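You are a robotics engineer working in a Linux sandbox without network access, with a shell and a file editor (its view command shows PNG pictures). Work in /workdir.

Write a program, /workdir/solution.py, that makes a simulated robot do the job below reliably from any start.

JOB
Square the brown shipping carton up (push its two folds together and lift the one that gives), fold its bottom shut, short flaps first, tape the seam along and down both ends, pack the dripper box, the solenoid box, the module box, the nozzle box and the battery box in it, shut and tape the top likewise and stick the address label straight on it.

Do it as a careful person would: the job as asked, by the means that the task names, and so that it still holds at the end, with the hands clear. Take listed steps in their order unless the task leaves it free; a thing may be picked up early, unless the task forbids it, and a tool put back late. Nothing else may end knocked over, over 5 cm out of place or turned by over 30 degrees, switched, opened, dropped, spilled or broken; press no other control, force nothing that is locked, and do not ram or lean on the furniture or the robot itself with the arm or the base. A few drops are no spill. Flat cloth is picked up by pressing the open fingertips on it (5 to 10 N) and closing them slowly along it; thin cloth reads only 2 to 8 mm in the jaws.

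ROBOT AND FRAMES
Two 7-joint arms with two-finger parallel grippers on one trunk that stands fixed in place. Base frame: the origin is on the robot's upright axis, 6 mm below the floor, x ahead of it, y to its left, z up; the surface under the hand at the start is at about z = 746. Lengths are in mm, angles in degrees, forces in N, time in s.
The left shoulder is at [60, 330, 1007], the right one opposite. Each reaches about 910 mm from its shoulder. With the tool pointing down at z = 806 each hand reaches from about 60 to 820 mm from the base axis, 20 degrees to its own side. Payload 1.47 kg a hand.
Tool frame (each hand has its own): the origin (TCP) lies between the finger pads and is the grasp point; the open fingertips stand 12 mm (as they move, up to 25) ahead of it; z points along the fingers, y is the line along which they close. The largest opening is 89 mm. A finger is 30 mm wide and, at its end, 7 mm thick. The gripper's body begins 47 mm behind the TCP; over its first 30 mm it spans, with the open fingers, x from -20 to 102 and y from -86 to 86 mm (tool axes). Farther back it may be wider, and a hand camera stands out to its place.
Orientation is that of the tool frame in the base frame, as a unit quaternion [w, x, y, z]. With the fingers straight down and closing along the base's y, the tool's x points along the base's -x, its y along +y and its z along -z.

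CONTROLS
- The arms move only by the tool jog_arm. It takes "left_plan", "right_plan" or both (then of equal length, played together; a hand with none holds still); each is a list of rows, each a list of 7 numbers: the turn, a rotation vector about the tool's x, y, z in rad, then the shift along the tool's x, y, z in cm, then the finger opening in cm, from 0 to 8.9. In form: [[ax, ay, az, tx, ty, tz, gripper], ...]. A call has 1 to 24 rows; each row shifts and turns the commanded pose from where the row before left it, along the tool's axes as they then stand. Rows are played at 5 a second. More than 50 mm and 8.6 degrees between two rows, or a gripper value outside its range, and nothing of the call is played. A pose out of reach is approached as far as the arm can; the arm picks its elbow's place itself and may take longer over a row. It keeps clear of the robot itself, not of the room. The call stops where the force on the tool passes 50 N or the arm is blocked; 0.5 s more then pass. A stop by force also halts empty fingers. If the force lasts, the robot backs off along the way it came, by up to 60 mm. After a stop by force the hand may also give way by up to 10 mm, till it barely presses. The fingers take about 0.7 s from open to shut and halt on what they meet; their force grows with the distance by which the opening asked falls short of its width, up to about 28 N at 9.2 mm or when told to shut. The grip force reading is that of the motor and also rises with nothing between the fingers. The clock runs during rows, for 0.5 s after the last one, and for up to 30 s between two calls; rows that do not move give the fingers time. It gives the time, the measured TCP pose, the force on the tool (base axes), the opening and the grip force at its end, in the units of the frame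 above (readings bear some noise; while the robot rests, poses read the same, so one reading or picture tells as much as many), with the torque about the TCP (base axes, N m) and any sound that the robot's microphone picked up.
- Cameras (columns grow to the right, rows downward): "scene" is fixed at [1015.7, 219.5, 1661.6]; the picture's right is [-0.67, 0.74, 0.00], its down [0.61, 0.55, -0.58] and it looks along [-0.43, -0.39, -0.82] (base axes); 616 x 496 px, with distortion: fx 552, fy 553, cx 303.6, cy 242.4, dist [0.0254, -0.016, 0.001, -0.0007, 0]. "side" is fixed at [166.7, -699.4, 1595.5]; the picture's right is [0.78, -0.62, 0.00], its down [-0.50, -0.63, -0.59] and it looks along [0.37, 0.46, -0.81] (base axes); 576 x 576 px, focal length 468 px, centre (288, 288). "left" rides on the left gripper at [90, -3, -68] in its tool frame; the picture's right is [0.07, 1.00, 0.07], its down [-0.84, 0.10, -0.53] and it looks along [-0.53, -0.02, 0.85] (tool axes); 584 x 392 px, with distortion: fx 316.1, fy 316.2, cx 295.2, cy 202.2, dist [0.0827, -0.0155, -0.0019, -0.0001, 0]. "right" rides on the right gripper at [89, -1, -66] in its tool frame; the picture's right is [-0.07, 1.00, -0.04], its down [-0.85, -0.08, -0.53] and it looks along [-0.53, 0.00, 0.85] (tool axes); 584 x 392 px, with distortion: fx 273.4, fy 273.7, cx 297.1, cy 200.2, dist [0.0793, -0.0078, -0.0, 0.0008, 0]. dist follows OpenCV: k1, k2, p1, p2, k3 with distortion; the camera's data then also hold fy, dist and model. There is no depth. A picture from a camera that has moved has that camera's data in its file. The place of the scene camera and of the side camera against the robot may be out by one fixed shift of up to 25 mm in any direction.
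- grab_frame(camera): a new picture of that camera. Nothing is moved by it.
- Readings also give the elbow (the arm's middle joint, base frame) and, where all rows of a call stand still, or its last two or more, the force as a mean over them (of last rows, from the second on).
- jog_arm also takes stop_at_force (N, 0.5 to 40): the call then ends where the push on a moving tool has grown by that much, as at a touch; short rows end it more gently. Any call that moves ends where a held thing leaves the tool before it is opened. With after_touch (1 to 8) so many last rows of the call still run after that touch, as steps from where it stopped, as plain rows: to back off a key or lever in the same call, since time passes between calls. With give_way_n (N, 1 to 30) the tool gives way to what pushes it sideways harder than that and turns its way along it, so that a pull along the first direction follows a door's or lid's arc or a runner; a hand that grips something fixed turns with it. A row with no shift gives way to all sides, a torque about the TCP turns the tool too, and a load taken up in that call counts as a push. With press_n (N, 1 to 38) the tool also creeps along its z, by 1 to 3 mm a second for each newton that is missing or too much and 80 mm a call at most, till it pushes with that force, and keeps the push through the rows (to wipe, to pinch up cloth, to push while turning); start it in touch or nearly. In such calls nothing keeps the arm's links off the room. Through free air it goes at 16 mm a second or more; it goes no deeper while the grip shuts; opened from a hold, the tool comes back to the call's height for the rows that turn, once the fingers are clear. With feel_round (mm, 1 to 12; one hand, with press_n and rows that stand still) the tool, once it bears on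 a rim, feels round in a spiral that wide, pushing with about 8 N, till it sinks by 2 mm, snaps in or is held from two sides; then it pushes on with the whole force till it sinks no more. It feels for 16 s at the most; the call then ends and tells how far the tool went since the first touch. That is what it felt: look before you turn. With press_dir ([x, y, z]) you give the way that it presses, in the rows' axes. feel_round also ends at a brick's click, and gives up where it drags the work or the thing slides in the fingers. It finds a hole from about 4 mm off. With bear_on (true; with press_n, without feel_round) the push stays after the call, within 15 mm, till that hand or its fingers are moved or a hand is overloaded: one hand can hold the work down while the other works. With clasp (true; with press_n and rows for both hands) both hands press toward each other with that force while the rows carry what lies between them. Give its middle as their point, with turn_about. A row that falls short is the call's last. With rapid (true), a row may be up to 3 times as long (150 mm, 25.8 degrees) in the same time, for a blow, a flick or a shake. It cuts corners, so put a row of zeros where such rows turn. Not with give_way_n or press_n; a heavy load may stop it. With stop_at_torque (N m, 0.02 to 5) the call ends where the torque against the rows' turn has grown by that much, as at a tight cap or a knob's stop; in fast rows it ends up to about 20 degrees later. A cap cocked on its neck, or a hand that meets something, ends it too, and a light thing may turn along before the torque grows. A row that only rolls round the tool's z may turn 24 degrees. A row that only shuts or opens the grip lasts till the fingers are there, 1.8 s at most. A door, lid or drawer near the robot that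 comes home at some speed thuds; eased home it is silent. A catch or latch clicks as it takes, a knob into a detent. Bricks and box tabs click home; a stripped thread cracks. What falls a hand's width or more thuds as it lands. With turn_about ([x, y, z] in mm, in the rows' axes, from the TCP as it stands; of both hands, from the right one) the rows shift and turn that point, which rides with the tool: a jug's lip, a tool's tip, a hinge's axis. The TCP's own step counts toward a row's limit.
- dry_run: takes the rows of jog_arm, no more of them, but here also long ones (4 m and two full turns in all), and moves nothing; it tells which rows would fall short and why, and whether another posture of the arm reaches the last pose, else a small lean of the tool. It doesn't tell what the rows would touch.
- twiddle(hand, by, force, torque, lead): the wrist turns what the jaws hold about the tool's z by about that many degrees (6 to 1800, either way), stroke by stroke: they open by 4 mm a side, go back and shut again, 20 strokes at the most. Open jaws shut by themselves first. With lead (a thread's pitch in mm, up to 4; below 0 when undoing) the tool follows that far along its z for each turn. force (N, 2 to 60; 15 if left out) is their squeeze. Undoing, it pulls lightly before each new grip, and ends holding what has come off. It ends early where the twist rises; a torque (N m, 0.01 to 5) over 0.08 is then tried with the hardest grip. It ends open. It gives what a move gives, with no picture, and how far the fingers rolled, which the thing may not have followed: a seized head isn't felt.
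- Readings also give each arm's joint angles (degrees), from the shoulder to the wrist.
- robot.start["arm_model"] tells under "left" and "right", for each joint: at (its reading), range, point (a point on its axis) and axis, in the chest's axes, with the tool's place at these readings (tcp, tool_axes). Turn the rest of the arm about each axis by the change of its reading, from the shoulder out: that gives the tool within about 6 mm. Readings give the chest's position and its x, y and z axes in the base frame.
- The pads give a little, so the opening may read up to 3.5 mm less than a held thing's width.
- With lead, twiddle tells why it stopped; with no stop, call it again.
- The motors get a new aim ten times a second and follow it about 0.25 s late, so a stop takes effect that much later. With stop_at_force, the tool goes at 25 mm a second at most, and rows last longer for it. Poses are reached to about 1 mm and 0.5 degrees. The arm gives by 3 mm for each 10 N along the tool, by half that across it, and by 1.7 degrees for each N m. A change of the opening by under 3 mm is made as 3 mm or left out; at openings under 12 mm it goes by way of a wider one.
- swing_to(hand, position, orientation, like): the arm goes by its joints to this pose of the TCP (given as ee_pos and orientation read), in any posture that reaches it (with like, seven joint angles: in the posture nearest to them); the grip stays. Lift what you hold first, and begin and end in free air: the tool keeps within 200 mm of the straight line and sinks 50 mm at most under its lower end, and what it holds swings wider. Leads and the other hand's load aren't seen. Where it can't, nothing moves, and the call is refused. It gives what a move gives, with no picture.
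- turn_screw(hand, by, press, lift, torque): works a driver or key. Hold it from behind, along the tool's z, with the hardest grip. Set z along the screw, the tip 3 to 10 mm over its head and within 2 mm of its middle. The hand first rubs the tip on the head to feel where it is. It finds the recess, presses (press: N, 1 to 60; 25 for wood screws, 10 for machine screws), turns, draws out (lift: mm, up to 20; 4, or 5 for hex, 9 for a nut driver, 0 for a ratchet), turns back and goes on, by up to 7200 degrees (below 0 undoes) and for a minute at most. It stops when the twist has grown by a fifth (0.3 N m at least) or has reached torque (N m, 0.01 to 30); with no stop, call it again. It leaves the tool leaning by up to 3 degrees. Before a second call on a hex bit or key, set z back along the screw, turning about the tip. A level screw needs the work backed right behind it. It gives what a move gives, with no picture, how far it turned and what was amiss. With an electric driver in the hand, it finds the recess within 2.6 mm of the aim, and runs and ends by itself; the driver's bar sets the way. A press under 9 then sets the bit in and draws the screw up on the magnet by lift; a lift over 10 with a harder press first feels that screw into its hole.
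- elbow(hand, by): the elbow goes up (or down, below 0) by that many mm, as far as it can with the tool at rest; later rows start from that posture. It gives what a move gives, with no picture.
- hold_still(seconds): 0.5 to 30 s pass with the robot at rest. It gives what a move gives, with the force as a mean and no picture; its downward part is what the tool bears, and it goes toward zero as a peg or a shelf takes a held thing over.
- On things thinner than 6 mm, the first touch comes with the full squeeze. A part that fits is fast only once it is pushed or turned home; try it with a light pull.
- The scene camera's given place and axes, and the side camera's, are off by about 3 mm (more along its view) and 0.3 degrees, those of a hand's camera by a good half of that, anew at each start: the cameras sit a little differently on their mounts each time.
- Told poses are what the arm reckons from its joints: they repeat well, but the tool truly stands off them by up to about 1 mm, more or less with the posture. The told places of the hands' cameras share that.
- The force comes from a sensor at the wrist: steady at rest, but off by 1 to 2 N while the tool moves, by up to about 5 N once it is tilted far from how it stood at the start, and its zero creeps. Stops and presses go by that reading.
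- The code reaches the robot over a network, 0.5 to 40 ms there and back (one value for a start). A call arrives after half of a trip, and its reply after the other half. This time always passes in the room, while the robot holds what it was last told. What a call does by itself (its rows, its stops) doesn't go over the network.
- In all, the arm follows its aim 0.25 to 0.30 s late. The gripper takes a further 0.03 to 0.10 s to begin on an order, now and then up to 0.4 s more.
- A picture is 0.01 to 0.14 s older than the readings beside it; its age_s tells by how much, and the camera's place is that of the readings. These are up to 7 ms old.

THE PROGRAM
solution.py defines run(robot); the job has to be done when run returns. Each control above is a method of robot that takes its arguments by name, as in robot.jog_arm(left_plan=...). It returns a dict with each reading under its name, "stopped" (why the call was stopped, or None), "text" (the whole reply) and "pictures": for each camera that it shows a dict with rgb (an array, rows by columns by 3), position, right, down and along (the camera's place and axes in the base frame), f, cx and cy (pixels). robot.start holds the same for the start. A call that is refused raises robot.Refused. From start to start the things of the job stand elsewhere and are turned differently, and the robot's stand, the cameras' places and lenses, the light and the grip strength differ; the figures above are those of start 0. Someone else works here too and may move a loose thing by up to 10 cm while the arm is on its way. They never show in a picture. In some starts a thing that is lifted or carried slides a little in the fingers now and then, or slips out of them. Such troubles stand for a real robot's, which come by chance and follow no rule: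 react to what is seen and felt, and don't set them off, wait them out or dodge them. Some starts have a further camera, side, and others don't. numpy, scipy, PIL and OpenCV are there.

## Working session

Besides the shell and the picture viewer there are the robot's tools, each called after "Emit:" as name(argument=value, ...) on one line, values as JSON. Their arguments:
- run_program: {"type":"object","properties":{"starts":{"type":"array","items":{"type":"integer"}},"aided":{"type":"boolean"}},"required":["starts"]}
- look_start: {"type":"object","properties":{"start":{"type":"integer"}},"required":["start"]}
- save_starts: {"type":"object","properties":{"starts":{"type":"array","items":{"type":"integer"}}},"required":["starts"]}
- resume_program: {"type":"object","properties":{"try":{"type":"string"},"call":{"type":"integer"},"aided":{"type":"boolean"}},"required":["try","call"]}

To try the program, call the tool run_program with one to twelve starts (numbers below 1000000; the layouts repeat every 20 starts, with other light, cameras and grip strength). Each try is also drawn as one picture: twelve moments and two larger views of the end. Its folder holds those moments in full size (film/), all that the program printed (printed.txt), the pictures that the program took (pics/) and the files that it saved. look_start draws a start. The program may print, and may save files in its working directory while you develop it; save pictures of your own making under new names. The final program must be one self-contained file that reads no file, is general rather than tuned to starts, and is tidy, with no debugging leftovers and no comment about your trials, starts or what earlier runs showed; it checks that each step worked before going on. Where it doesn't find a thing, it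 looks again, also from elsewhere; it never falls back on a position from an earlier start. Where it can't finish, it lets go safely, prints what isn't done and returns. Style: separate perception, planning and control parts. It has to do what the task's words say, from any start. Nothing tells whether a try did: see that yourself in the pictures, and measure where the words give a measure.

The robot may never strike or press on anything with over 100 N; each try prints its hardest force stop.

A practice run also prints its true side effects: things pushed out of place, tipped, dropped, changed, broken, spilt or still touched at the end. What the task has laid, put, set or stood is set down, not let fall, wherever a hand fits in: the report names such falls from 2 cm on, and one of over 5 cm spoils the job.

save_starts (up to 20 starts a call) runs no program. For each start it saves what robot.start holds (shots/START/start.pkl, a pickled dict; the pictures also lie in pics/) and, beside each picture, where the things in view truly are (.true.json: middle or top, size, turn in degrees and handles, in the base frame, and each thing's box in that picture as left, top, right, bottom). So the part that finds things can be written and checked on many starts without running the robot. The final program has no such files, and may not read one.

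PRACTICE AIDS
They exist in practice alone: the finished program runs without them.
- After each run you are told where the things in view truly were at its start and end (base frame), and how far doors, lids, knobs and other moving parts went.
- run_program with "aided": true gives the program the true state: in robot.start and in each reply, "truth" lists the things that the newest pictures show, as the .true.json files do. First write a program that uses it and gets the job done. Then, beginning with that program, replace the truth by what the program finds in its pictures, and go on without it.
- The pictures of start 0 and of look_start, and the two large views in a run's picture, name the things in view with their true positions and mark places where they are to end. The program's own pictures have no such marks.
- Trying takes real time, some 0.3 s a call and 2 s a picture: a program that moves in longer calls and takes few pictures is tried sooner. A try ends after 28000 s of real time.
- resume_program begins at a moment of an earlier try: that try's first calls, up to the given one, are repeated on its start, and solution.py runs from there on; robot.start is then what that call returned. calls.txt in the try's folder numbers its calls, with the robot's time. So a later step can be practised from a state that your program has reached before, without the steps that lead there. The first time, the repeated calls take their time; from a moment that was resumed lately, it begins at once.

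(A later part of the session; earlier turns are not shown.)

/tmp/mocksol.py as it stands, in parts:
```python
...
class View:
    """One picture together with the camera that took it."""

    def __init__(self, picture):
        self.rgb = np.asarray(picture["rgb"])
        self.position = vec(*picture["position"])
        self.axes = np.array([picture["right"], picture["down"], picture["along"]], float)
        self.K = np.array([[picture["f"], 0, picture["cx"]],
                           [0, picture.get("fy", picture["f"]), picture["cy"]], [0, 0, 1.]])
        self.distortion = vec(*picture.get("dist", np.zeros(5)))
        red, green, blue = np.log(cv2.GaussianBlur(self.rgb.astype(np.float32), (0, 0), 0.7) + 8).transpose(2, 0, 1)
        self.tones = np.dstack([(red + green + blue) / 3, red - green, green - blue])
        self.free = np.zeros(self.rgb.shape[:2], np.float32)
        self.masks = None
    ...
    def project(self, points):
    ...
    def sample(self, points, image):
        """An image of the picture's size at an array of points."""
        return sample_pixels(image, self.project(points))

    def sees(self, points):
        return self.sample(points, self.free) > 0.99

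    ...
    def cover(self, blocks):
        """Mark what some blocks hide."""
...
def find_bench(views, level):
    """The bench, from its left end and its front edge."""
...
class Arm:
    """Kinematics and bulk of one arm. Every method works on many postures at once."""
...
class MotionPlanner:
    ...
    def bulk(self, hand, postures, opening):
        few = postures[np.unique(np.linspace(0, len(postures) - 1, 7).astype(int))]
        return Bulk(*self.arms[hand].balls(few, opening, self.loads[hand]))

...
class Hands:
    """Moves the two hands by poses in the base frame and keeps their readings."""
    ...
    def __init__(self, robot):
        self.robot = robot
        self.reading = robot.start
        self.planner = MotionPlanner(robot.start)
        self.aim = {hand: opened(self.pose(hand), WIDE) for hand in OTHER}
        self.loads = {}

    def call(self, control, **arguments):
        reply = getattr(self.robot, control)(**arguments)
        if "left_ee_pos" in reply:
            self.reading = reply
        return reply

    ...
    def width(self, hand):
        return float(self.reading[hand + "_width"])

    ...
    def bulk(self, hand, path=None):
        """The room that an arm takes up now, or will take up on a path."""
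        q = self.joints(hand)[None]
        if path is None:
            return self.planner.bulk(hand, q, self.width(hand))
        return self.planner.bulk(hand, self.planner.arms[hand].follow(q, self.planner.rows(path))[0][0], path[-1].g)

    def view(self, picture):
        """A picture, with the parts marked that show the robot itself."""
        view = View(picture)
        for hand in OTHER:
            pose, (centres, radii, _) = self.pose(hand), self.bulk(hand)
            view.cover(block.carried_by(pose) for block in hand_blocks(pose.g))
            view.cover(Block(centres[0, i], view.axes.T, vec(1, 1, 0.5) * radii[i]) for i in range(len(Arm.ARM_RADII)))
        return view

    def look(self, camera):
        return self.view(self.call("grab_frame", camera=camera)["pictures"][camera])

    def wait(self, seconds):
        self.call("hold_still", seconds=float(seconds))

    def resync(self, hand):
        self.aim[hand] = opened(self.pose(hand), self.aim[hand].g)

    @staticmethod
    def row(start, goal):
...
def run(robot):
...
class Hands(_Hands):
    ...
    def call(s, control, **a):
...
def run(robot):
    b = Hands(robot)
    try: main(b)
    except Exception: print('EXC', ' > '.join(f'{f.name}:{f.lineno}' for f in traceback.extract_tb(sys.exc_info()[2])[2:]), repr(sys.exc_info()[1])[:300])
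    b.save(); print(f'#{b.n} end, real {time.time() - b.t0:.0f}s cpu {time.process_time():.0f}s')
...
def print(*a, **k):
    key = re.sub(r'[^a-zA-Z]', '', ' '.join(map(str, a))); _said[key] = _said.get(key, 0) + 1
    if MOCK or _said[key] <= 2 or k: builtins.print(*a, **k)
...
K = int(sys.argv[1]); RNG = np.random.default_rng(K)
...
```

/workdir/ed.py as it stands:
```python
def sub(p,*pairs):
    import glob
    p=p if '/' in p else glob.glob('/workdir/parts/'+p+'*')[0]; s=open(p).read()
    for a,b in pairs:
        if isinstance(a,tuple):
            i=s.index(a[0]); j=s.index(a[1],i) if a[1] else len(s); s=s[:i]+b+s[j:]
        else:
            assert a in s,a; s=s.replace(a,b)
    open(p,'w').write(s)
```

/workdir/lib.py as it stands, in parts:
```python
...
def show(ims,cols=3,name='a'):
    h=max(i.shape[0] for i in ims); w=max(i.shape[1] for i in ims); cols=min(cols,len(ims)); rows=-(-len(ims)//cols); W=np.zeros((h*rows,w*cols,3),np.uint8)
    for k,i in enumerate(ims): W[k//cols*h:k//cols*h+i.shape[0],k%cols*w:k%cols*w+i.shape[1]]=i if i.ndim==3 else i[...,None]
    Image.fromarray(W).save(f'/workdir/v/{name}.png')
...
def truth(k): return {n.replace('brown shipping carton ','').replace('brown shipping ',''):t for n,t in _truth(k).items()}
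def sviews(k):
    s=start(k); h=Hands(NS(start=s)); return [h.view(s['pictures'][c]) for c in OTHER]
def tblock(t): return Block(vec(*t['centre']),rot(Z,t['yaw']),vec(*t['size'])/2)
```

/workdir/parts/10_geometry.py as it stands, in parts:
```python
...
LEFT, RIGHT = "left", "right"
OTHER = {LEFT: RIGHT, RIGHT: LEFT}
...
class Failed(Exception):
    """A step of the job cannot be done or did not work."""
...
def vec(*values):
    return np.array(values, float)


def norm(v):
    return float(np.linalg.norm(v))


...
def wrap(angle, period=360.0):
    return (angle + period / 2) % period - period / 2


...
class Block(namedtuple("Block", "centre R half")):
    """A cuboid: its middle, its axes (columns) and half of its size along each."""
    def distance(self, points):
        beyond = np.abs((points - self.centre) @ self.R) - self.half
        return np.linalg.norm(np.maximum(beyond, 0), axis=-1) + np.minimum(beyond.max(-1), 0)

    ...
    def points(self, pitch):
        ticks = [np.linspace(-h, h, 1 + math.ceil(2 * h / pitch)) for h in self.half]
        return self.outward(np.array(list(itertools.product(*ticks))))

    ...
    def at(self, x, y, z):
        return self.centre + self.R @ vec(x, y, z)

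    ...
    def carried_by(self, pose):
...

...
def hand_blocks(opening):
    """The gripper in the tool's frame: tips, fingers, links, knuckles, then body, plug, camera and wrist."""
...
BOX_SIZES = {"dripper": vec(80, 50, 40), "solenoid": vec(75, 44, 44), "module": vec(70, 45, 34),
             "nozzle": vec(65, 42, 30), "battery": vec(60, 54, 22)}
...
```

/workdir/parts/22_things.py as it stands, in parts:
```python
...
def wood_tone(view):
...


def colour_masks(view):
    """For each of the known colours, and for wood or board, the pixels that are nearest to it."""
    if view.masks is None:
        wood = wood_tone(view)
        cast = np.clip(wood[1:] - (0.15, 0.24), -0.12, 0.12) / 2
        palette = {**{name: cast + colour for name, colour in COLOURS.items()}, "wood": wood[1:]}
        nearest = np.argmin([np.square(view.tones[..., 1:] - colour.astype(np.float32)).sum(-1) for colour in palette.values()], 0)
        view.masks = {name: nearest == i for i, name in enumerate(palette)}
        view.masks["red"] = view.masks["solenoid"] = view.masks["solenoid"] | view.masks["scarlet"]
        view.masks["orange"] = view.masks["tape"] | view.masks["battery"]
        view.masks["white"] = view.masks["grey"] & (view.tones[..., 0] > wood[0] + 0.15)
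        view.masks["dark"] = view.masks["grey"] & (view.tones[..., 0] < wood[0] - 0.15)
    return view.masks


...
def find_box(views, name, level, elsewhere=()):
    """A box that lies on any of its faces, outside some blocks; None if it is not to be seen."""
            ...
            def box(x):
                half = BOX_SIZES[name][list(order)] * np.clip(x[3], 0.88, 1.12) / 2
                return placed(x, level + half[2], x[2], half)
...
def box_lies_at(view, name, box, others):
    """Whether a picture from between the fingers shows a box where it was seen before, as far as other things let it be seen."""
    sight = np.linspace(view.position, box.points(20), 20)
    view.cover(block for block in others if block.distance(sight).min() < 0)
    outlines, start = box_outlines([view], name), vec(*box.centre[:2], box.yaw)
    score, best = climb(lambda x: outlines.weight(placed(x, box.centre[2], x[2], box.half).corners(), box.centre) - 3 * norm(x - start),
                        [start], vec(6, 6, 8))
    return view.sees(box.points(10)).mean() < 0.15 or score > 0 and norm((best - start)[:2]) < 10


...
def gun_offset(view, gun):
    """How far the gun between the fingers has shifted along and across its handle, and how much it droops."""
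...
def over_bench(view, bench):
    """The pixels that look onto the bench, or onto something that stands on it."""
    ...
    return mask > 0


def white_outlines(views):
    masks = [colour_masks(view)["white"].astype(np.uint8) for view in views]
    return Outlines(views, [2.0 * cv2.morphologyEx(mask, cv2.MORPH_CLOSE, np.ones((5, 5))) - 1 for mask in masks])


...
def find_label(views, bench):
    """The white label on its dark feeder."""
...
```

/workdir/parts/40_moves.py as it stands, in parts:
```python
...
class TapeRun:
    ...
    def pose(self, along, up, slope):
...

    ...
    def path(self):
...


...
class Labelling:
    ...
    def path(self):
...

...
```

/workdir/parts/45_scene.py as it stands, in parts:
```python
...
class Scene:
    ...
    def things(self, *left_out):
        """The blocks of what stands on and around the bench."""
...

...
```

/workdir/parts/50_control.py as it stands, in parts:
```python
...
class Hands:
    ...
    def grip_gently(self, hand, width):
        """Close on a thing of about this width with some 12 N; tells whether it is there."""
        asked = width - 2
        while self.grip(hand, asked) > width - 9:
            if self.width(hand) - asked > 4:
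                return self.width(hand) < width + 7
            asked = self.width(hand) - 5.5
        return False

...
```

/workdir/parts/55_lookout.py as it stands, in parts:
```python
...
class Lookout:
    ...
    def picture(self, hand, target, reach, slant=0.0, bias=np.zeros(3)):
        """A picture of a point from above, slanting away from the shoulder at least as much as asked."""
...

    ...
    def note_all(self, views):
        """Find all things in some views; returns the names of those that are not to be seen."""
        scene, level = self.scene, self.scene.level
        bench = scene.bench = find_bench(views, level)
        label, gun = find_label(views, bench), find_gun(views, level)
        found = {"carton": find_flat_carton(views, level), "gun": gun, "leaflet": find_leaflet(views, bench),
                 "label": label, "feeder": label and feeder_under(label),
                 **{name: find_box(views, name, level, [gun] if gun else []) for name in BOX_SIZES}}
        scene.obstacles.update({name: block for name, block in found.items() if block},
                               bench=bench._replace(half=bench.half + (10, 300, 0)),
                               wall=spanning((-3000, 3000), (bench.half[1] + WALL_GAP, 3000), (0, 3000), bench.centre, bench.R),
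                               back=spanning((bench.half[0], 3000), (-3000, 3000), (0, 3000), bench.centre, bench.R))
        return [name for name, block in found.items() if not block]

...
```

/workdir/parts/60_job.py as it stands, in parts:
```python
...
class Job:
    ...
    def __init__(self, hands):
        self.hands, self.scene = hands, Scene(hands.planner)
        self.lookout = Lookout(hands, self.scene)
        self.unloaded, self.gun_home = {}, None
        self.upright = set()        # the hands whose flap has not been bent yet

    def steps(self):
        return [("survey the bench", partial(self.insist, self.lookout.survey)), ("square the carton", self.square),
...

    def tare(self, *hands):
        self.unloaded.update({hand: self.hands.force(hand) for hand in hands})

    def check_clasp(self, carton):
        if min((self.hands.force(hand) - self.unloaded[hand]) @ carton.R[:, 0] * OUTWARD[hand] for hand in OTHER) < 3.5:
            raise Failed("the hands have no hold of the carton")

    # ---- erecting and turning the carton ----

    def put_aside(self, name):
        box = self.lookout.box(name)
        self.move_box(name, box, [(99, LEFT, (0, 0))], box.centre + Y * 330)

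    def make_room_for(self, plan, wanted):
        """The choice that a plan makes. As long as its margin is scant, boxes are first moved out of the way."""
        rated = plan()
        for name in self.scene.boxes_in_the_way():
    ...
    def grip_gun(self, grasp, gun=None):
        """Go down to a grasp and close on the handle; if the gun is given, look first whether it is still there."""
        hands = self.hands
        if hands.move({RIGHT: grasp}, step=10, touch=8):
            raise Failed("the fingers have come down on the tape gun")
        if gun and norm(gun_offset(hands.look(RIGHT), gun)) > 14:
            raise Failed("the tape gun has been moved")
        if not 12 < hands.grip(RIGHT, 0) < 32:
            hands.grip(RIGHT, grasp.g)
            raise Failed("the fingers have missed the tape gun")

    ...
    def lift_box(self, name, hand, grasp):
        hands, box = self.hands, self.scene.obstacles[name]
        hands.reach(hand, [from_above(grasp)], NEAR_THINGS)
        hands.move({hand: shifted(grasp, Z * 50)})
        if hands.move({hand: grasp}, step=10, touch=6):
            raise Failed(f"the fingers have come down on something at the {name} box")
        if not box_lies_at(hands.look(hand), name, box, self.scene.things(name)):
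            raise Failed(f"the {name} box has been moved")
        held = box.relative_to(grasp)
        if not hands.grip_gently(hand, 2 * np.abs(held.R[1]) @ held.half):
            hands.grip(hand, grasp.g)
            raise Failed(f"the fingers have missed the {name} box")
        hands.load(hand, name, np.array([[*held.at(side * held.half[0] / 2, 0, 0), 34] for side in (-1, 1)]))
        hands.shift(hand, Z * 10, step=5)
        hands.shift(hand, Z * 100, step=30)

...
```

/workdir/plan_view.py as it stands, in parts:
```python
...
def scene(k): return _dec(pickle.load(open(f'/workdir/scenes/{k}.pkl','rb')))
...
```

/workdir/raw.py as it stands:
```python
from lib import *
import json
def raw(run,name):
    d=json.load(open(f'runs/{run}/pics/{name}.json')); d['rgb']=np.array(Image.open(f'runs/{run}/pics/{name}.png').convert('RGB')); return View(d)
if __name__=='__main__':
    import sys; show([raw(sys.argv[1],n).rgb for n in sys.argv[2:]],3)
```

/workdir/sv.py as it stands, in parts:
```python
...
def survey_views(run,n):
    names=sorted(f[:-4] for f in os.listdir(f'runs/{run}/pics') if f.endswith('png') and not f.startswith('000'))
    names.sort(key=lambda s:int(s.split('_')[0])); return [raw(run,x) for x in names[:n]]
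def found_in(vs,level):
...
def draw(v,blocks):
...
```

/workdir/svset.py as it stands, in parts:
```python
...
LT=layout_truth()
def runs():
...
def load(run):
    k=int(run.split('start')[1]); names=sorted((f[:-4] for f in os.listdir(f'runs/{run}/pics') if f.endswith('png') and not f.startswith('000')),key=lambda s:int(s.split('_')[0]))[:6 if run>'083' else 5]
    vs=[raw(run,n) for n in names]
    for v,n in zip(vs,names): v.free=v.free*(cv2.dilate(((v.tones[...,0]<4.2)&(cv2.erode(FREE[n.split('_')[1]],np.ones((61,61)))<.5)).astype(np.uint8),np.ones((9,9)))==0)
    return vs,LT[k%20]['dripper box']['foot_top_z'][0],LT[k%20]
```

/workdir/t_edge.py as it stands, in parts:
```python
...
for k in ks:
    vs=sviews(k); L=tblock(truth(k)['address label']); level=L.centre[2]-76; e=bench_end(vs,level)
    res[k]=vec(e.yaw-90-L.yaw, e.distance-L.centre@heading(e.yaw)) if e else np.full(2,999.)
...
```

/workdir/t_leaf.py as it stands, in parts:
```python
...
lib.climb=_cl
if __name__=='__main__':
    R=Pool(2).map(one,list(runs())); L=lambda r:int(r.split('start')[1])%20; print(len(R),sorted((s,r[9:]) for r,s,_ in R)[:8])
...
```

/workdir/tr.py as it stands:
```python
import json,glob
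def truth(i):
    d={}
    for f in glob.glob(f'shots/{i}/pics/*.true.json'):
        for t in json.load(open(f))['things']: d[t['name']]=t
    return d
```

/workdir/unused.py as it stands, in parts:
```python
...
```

View /workdir/v/a.png

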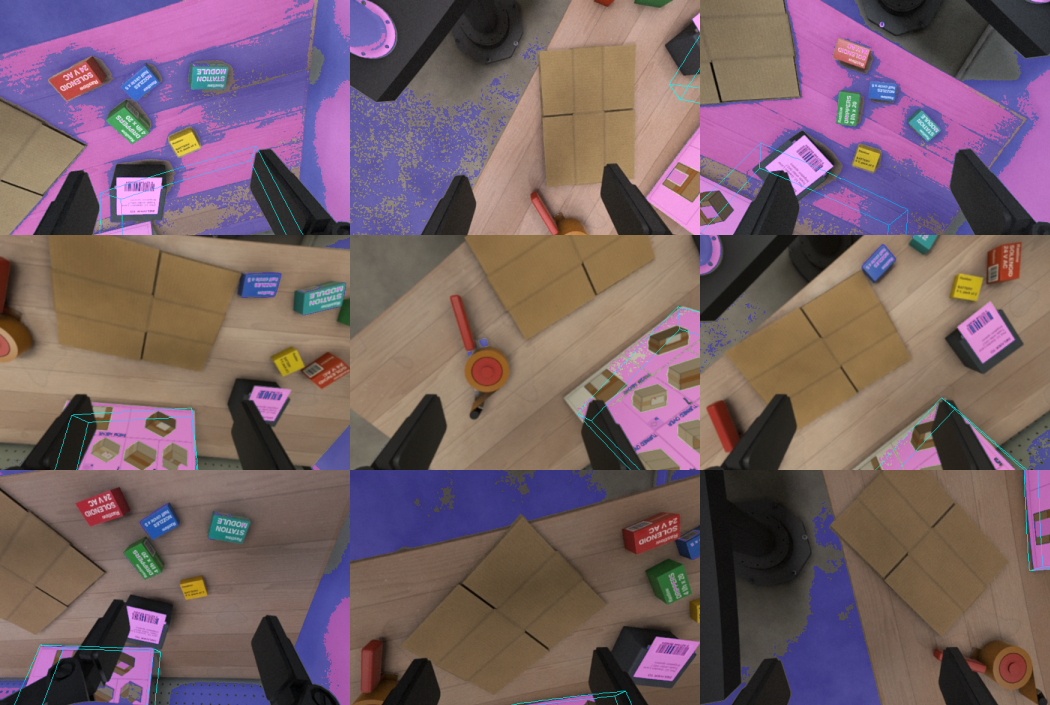

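```bash
cd /workdir && cat > t_tone.py <<'E'
from svset import *
from multiprocessing import Pool
def data(run):
    if 'start' in run: return load(run)
    T=LT[int(run)%20]; return sviews(int(run)),T['dripper box']['foot_top_z'][0],T
def one(run):
    vs,level,T=data(run); out=[]
    try: b=find_bench(vs,level)
    except Failed: return []
    c=tblock(T['carton']); c=Block(c.at(89,0,8),c.R,vec(190,125,0)); L=tblock(T['address label']); L=L._replace(half=L.half*(.85,.85,0))
    G=Block(b.at(-100,0,50),b.R,vec(250,680,0)).points(12); G=G[c.distance(G)>30]
    for i,v in enumerate(vs):
        def tone(P,n,top=0):
            t=v.sample(P,v.tones)[v.sees(P)]
            if len(t)<n: return np.full(3,np.nan)
            return np.median(t[t[:,0]>=np.percentile(t[:,0],top)],0)
        s=v.sees(G); m=colour_masks(v); sh=lambda n,P:v.sample(P,m[n].astype(np.float32))[v.sees(P)].mean() if v.sees(P).sum()>50 else np.nan
        out.append((run[-8:],i,tone(G,200),tone(c.points(10),100),tone(L.points(4),100,50),wood_tone(v),sh('grey',G),sh('white',L.points(4)),sh('wood',c.points(10))))
    return out
if __name__=='__main__':
    R=sum(Pool(2).map(one,list(runs())+os.listdir('shots')),[]); pickle.dump(R,open('/tmp/tone.pkl','wb')); np.set_printoptions(precision=2)
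    for r in sorted(R,key=lambda r:-np.nan_to_num(r[6]))[:9]: print(*r[:6],np.round(r[6:],2))
    for n,j in (('bench',2),('carton',3),('label',4)): print(n,np.nanpercentile([r[j] for r in R],(0,2,50,98,100),0)[:,1:].T.tolist().__repr__().replace('0.','.')[:0],*np.nanpercentile([r[j] for r in R],(0,2,50,98,100),0)[:,1:].T)
    for n,j in (('bench-label',2),('carton-label',3)): print(n,*np.nanpercentile([r[j]-r[4] for r in R],(0,2,50,98,100),0).T)
    print('label white',np.nanpercentile([r[7] for r in R],(0,1,2,5,50)),'carton wood',np.nanpercentile([r[8] for r in R],(0,1,2,5,50)),'bench grey',np.nanpercentile([r[6] for r in R],(50,90,95,98,99,100)))
E
export OMP_NUM_THREADS=1 OPENBLAS_NUM_THREADS=1; time timeout 570 python3 t_tone.py
```

```text
start370 5 [5.   0.11 0.03] [4.83 0.12 0.22] [ 5.53 -0.04 -0.04] [4.83 0.12 0.21] [0.89 0.97 1.  ]
start370 0 [5.07 0.11 0.03] [4.95 0.12 0.22] [ 5.57 -0.   -0.  ] [4.92 0.12 0.21] [0.89 0.97 1.  ]
start370 4 [4.94 0.11 0.03] [4.83 0.12 0.22] [ 5.42 -0.04 -0.04] [4.83 0.12 0.21] [0.87 0.84 1.  ]
_start42 3 [4.83 0.05 0.13] [4.5  0.14 0.27] [ 5.25 -0.05 -0.09] [4.53 0.13 0.25] [0.52 0.99 1.  ]
258 1 [4.74 0.14 0.16] [4.65 0.21 0.33] [nan nan nan] [4.67 0.21 0.32] [0.51 1.   1.  ]
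_start67 1 [5.06 0.05 0.14] [4.87 0.11 0.29] [nan nan nan] [4.91 0.1  0.28] [0.5 nan 1. ]
_start42 1 [4.93 0.06 0.14] [4.59 0.14 0.26] [ 5.39 -0.05 -0.09] [4.62 0.13 0.25] [0.38 1.   1.  ]
31 1 [4.92 0.16 0.16] [4.72 0.3  0.27] [ 5.47  0.06 -0.  ] [4.79 0.28 0.25] [0.37 0.98 1.  ]
34 1 [4.79 0.07 0.33] [4.63 0.17 0.35] [ 5.28 -0.02  0.08] [4.7  0.15 0.35] [0.32 1.   1.  ]
bench  [-0.01  0.02  0.13  0.25  0.34] [0.03 0.05 0.21 0.45 0.54]
carton  [0.04 0.1  0.21 0.3  0.34] [0.16 0.19 0.29 0.45 0.48]
label  [-0.09 -0.08  0.    0.09  0.11] [-0.11 -0.07  0.01  0.12  0.16]
bench-label [-0.8  -0.75 -0.54 -0.34 -0.3 ] [0.03 0.06 0.12 0.21 0.32] [0.03 0.07 0.2  0.39 0.52]
carton-label [-0.87 -0.81 -0.67 -0.48 -0.41] [0.11 0.13 0.2  0.25 0.32] [0.2  0.21 0.28 0.36 0.42]
label white [0.74 0.79 0.81 0.83 0.94] carton wood [0.92 0.99 0.99 0.99 1.  ] bench grey [0.11 0.19 0.22 0.29 0.5  0.89]
real	3m13.060s
user	6m4.853s
sys	0m2.357s
```

```bash
cd /workdir && cat > t_all.py <<'E'
"""survey perception over all recorded surveys"""
from svset import *
from multiprocessing import Pool
import lib
def one(run):
    vs,level,T=load(run); b=find_bench(vs,level)
    if hasattr(lib,'learn_bench_tone'):
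        D={}
        for v in vs: v.learnt=D.setdefault(round(v.K[0,0],1),{})
        learn_bench_tone(vs,b)
    F=found_in(vs,level); G=Block(b.at(-100,0,50),b.R,vec(250,680,0)).points(12)
    gs=max([v.sample(G,colour_masks(v)['grey'].astype(np.float32))[v.sees(G)].mean() for v in vs if v.sees(G).sum()>200])
    return run,{k:f and vec(*f.centre[:2],f.yaw,2*f.half[0],2*f.half[2]) for k,f in F.items()},gs,T
if __name__=='__main__':
    R=Pool(2).map(one,list(runs())[:int(sys.argv[1])]); L=lambda r:int(r.split('start')[1])%20; E=[]
    for r,F,gs,T in R:
        bad=[]
        for k,e in F.items():
            m=np.median([x[1][k] for x in R if L(x[0])==L(r) and x[1][k] is not None] or [np.zeros(5)],0); t=T.get(k+' box')
            if t: m=vec(*t['centre'][:2],t['yaw'],t['size'][0],t['size'][2])
            if e is None: bad.append(k+' None'); continue
            d=e-m; d[2]=wrap(d[2],90 if k=='battery' else 180 if t else 360)
            if t: E.append(np.abs(d))
            if (np.abs(d)>((20,35,6,9,9) if k in('leaflet','bench') else (9,9,9,9,9))).any(): bad.append(f'{k} {d.round().astype(int).tolist()}')
        if bad or gs>.3: print(r[9:],round(gs,2),*bad)
    print(len(R),np.percentile(E,(50,90),0))
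E
export OMP_NUM_THREADS=1 OPENBLAS_NUM_THREADS=1; time timeout 570 python3 t_all.py 63
```

```text
370 0.79 leaflet [-223, 309, 6, 0, 0] dripper [10, 0, -1, 15, 7]
310 0.14 gun None
301 0.09 dripper None
309 0.07 leaflet [37, 9, 9, 0, 0]
305 0.16 nozzle [15, -4, -69, -28, 27]
98 0.06 label None
79 0.11 battery [2, 8, 11, -5, -2]
67 0.36
62 0.12 dripper [8, 4, 3, 1, 10]
96 0.09 module None
78 0.11 gun None
76 0.12 module None
41 0.13 dripper None
57 0.12 nozzle None
56 0.11 module None
48 0.16 solenoid None
45 0.15 nozzle None
42 0.36
43 0.09 gun None
63 [[1.  1.1 0.6 0.9 0.5]
 [2.5 3.1 1.8 2.4 1.2]]
real	5m15.087s
user	10m3.699s
sys	0m7.832s
```

```bash
cd /workdir && python3 - <<'E'
from ed import sub
sub('20',('''    """One picture together with the camera that took it."""

    def __init__(self, picture):
        self.rgb = np.asarray(picture["rgb"])
''','''    """One picture together with the camera that took it. `learnt` has the colours found for that camera."""

    def __init__(self, picture, learnt):
        self.rgb, self.learnt = np.asarray(picture["rgb"]), learnt
'''))
sub('22',('''"wood": wood[1:]}''','''"wood": wood[1:], "bench": wood[1:], **view.learnt}'''),
('''        view.masks["red"] =''','''        view.masks["wood"] |= view.masks["bench"]
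        view.masks["red"] ='''),
('''def white_outlines''','''def learn_bench_tone(views, bench):
    """Note how each camera shows the bench, whose pale wood may be nearer to grey than to board."""
    tones = [view.tones[over_bench(view, bench) & (view.free > 0), 1:] for view in views]
    for view in views:
        view.learnt["bench"] = np.median(np.vstack([part for other, part in zip(views, tones) if other.learnt is view.learnt]), 0)


def white_outlines'''))
sub('50',(('    def view(self, picture):','    def wait'),'''    def look(self, camera):
        """A picture, with the parts marked that show the robot itself."""
        view = View(self.call("grab_frame", camera=camera)["pictures"][camera], self.learnt[camera])
        for hand in OTHER:
            pose, (centres, radii, _) = self.pose(hand), self.bulk(hand)
            view.cover(block.carried_by(pose) for block in hand_blocks(pose.g))
            view.cover(Block(centres[0, i], view.axes.T, vec(1, 1, 0.5) * radii[i]) for i in range(len(Arm.ARM_RADII)))
        return view

'''),('''        self.loads = {}
''','''        self.loads = {}
        self.learnt = {hand: {} for hand in OTHER}
'''))
sub('55',('''        label, gun = find_label(views, bench), find_gun''','''        learn_bench_tone(views, bench)
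        label, gun = find_label(views, bench), find_gun'''))
s=open('lib.py').read()
s=s.replace("np.set_printoptions","_vi=View.__init__; View.__init__=lambda s,p,l=None:_vi(s,p,{} if l is None else l)\nnp.set_printoptions",1).replace("h=Hands(NS(start=s)); return [h.view(s['pictures'][c]) for c in OTHER]","h=Hands(NS(start=s,grab_frame=lambda camera:s)); return [h.look(c) for c in OTHER]")
open('lib.py','w').write(s)
E
grep -n "\.view(\|View(" parts_dev/*.py mock.py | cut -c1-170
export OMP_NUM_THREADS=1 OPENBLAS_NUM_THREADS=1; time timeout 570 python3 t_all.py 63
```

```text
parts_dev/dev.py:65:            if not MOCK: pickle.dump((r['pictures'][a['camera']], _enc({h: s.pose(h) for h in OTHER}), r.get('truth'), np.packbits(s.view(r['pictures'
parts_dev/s1.py:3:    vs=[b.view(b.robot.start['pictures'][h]) for h in OTHER]
310 0.14 gun None
301 0.09 dripper None
309 0.07 leaflet [42, 12, 11, 0, 0]
305 0.15 nozzle [15, -4, -69, -28, 27]
98 0.06 label None
79 0.11 battery [2, 8, 11, -5, -2]
62 0.12 dripper [8, 4, 3, 1, 10]
96 0.09 module None
78 0.11 gun None
76 0.12 module None
41 0.13 dripper None
57 0.12 nozzle None
56 0.11 module None
48 0.16 solenoid None
45 0.15 nozzle None
43 0.09 gun None
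63 [[1.  1.1 0.6 0.9 0.5]
 [2.5 3.1 1.8 2.5 1.2]]
real	5m24.604s
user	10m24.774s
sys	0m7.663s
```

```bash
cd /workdir && sed -n 60,67p parts_dev/dev.py | cut -c1-330; cat > /tmp/n.py <<'E'
import sys; sys.path.insert(0,'/workdir')
from svset import *
RS={r.split('start')[1]:r for r in runs()}; ims=[]
for k,n in (('310','gun'),('78','gun'),('43','gun'),('305','nozzle'),('96','module'),('76','module'),('41','dripper'),('57','nozzle'),('48','solenoid'),('98','label')):
    vs,level,T=load(RS[k]); t=T.get({'gun':'red tape gun','label':'address label'}.get(n,n+' box')); c=vec(*t['centre']) if t else vec(789,-446,774)
    P=Block(c,np.eye(3),vec(30,30,0)*(3 if n=='gun' else 1)).points(10); s=[round(float(v.sees(P).mean()),1) for v in vs]; print(k,n,c,s)
    v=vs[int(np.argmax(s))]; ims.append(cv2.getRectSubPix(v.rgb,(200,200),tuple(np.clip(v.project(c),0,(583,391)).tolist())))
show(ims,5)
E
python3 /tmp/n.py
```

```text
        except s.robot.Refused as e:
            s.n += 1; print(f'#{s.n} REFUSED', control, str(e)[:200]); raise
        s.n += 1; s.note(r)
        if control == 'grab_frame':
            tag = [f.name for f in traceback.extract_stack() if f.filename.endswith('solution.py')]
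            if not MOCK: pickle.dump((r['pictures'][a['camera']], _enc({h: s.pose(h) for h in OTHER}), r.get('truth'), np.packbits(s.view(r['pictures'][a['camera']]).free > .5), tag), open(f"p{s.n:04d}_{a['camera']}.pkl", 'wb'))
            print(f'#{s.n} pic', a['camera'], file=s.trace, flush=True)
        elif 'left_ee_pos' in r:
310 gun [ 789. -446.  774.] [0.0, 0.3, 0.0, 0.5, 0.3, 0.0]
78 gun [ 789. -446.  774.] [0.4, 0.8, 0.8, 0.2, 0.0]
43 gun [ 789. -446.  774.] [0.0, 0.4]
305 nozzle [321.  79. 745.] [0.2, 0.0, 0.0, 0.0, 0.9]
96 module [300. 423. 753.] [0.0, 0.0, 0.0, 0.0, 0.0]
76 module [300. 423. 753.] [0.0, 0.0, 0.0, 0.0, 0.0]
41 dripper [300.  -6. 754.] [0.0, 0.0, 0.0, 0.0, 1.0]
57 nozzle [294.  18. 755.] [0.0, 0.0, 0.0, 0.0, 0.0]
48 solenoid [263. 177. 764.] [0.0, 0.0, 0.0, 0.0, 0.1]
98 label [700. -69. 808.] [0.8, 0.3, 0.0, 1.0, 0.0]
```

View /workdir/v/a.png

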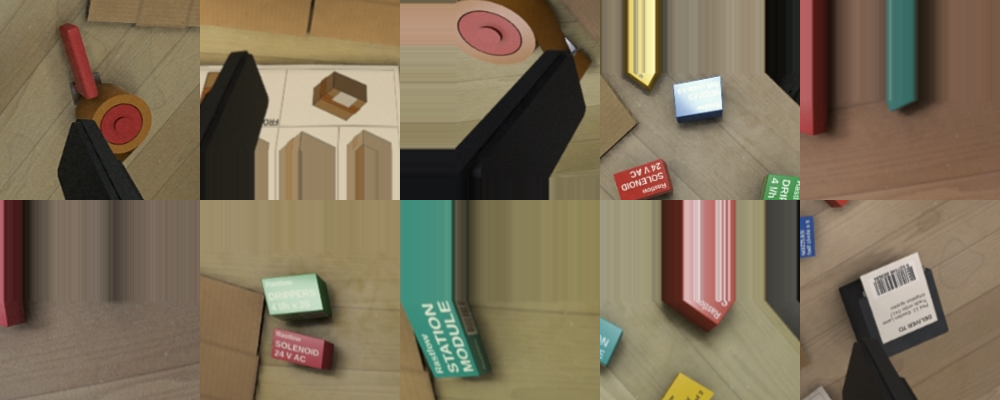

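```bash
cd /workdir && python3 - <<'E'
s=open('parts_dev/dev.py').read()
s=s.replace("np.packbits(s.view(r['pictures'][a['camera']]).free > .5)","np.packbits(Hands.look(type('V', (), dict(call=lambda *_, **k: r, learnt=s.learnt, pose=s.pose, bulk=s.bulk))(), a['camera']).free > .5)")
open('parts_dev/dev.py','w').write(s)
E
grep -n "loads\|jobstate" parts_dev/dev.py | cut -c1-220
cat > /tmp/o.py <<'E'
import sys; sys.path.insert(0,'/workdir')
from svset import *
import lib
vs,level,T=load('081_start98'); b=find_bench(vs,level); _s=lib.share; _d=lib.seeds
def sh(v,n,p): r=_s(v,n,p); print(n,round(float(r),2),p.mean(0),end='; '); return r
def sd(*a): r=_d(*a); print('\nseeds',np.array(r)[:5,:2].round().tolist()); return r
lib.share=sh; lib.seeds=sd; print(find_label(vs,b))
E
python3 /tmp/o.py | cut -c1-250
```

```text
27:        s.T = {}; s.n = 0; s.S = {}; s.seen = []; s.t0 = time.time(); s.robot = robot; s.reading = robot.start; s.job = None; s.jobstate = None
46:            s.n = n; s.aim, s.T, s.S, s.start0, ob, lo, s.reading, s.jobstate = _dec(rec)
47:            s.planner = MotionPlanner(s.start0); s.planner.obstacles = ob; s.planner.loads = lo; s.loads = s.S.get('loads', {})
51:        s.S['loads'] = s.loads
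53:        pickle.dump((s.n, _enc((s.aim, s.T, s.S, s.start0, s.planner.obstacles, s.planner.loads, {k: v for k, v in s.reading.items() if k not in ('pictures', 'truth', 'text', 'arm_model')}, js))), s.stf); s.stf.flush(
101:        q=tr[i]; c,r=arm.balls(q,rows[-1].g,P.loads[hand]); o={}

seeds [[664.0, -177.0]]

seeds [[876.0, -393.0], [766.0, -397.0], [665.0, 657.0], [783.0, -645.0], [794.0, -304.0]]
None
```

```bash
cd /workdir && python3 - <<'E'
s=open('parts_dev/dev.py').read()
s=s.replace("s.loads = s.S.get('loads', {})","s.loads = s.S.get('loads', {}); s.learnt = s.S.get('learnt', {h: {} for h in OTHER})").replace("        s.S['loads'] = s.loads\n","        s.S['loads'] = s.loads; s.S['learnt'] = s.learnt\n")
open('parts_dev/dev.py','w').write(s)
E
python3 unused.py; time timeout 570 ./mk 60 61 62 63 64 65 66 67 68 69 70 71 72 73 74 75 76 77 78 79
```

```text
once: []
2557 lines; longest [136, 136, 139, 139, 145]
blank: []
75 ok ['left hand out of reach'] 
20 of 20
real	5m41.967s
user	10m4.316s
sys	0m3.983s
```

```bash
cd /workdir && cat > lp.py <<'E'
"""lp.py RUN [from to]: list the pictures of a clean run with where they look"""
from sv import *
run=sys.argv[1]; a,b=map(int,sys.argv[2:4]) if len(sys.argv)>2 else (1,9999)
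for n in sorted((f[:-5] for f in os.listdir(f'runs/{run}/pics') if f.endswith('json') and 'true' not in f),key=lambda s:int(s.split('_')[0])):
    if a<=int(n.split('_')[0])<=b: d=json.load(open(f'runs/{run}/pics/{n}.json')); print(n.replace('_left','L').replace('_right','R'),*np.round(np.array(d['position'])/10).astype(int),end='; ')
E
python3 lp.py 084_start320 300 520
```

```text
303L 43 -17 122; 307L 59 7 108; 310L 59 -4 112; 320R 51 13 85; 336R 41 -24 123; 339L 48 4 103; 344L 54 -11 113; 355R 51 -4 85; 368R 41 -25 123; 370L 48 10 107; 373L 48 -1 112; 383R 46 20 84; 388R 49 10 108; 390R 49 -1 112; 394R 46 19 85; 399R 49 10 108; 402R 49 -1 112; 407R 46 19 84; 420R 41 -25 123; 466R 40 -25 114; 468R 43 -68 112; 471R 39 -69 89; 479R 37 -43 108; 
```

```bash
cd /workdir && cat > /tmp/p.py <<'E'
import sys; sys.path.insert(0,'/workdir')
from svset import *
import lib
run='084_start320'; ims=[]; _c=lib.climb; last=[]
def cl(*a): r=_c(*a); last.append(r); return r
lib.climb=cl
for a,b,c in (('370_left','373_left','383_right'),('388_right','390_right','394_right'),('399_right','402_right','407_right')):
    box=find_box([raw(run,a),raw(run,b)],'battery',746); v=raw(run,c); v.free*=cv2.dilate((v.tones[...,0]<4).astype(np.uint8),np.ones((9,9)))==0
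    print(box.centre,box.yaw,box.half*2,box_lies_at(v,'battery',box,[]),last[-1]); im=draw(v,[box]); im[colour_masks(v)['battery']]//=np.uint8((2,1,1)); ims.append(cv2.resize(im,None,fx=.7,fy=.7))
show(ims)
E
python3 /tmp/p.py
```

```text
[485.6 102.5 755.7] 109.43680333494811 [53.  47.7 19.4] False (np.float64(-517.3090174286751), array([472.7,  98.1, 112.2]))
[483.5 101.6 755.9] 108.91109795246496 [53.8 48.4 19.7] False (np.float64(-408.0038489092833), array([481. , 103.5, 110.9]))
[483.2 102.  755.9] 109.89846237969145 [54.1 48.7 19.8] False (np.float64(-692.0325358615484), array([471.4,  99.5, 116.6]))
```

View /workdir/v/a.png

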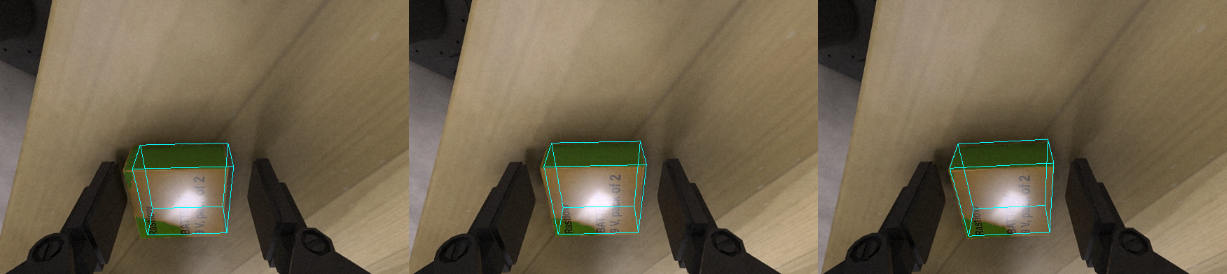

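```bash
cd /workdir && python3 - <<'E'
from lib import *
import os
S=[np.sort(t['size'])[::-1]/np.sort(BOX_SIZES[n[:-4]])[::-1] for k in os.listdir('shots') for n,t in truth(int(k)).items() if n.endswith(' box')]
np.set_printoptions(precision=3); print(np.percentile(np.mean(S,1),(0,2,50,98,100)))
print({(n,tuple(np.argsort(t['size']).tolist())) for k in os.listdir('shots') for n,t in truth(int(k)).items() if n.endswith(' box')})
from ed import sub
sub('60',('''        self.upright = set()        # the hands whose flap has not been bent yet
''','''        self.upright = set()        # the hands whose flap has not been bent yet
        self.missed_at = []         # the places where a thing was not seen between the fingers
'''),
('''    # ---- erecting and turning the carton ----
''','''    def check_there(self, name, thing, seen):
        """Fail if a thing is not seen between the fingers. If it is then found at the same place, it was only hidden by glare."""
        if not seen and all(norm(thing.centre - place) > 8 for place in self.missed_at):
            self.missed_at.append(thing.centre)
            raise Failed(f"the {name} is not seen between the fingers")

    # ---- erecting and turning the carton ----
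'''),
('''        if gun and norm(gun_offset(hands.look(RIGHT), gun)) > 14:
            raise Failed("the tape gun has been moved")
''','''        if gun:
            self.check_there("tape gun", gun, norm(gun_offset(hands.look(RIGHT), gun)) < 14)
'''),
('''        if not box_lies_at(hands.look(hand), name, box, self.scene.things(name)):
            raise Failed(f"the {name} box has been moved")
''','''        self.check_there(f"{name} box", box, box_lies_at(hands.look(hand), name, box, self.scene.things(name)))
'''))
sub('50',('self.width(hand) < width + 7','self.width(hand) < width + 9'))
E
sed -i "s/'been moved' not in l/'not seen between' not in l/" mk
```

```text
[0.917 0.923 0.995 1.077 1.088]
{('module box', (2, 1, 0)), ('nozzle box', (2, 1, 0)), ('dripper box', (2, 1, 0)), ('solenoid box', (1, 2, 0)), ('battery box', (2, 1, 0))}
```

```bash
cd /workdir && sed -i 's/np.clip(x\[3\], 0.88, 1.12)/np.clip(x[3], 0.9, 1.1)/' parts/22_things.py && timeout 300 ./mk 60 61 62 63 && cat parts/*.py > solution.py && python3 -m py_compile solution.py && cp solution.py final_v3.py
```

```text
4 of 4
```

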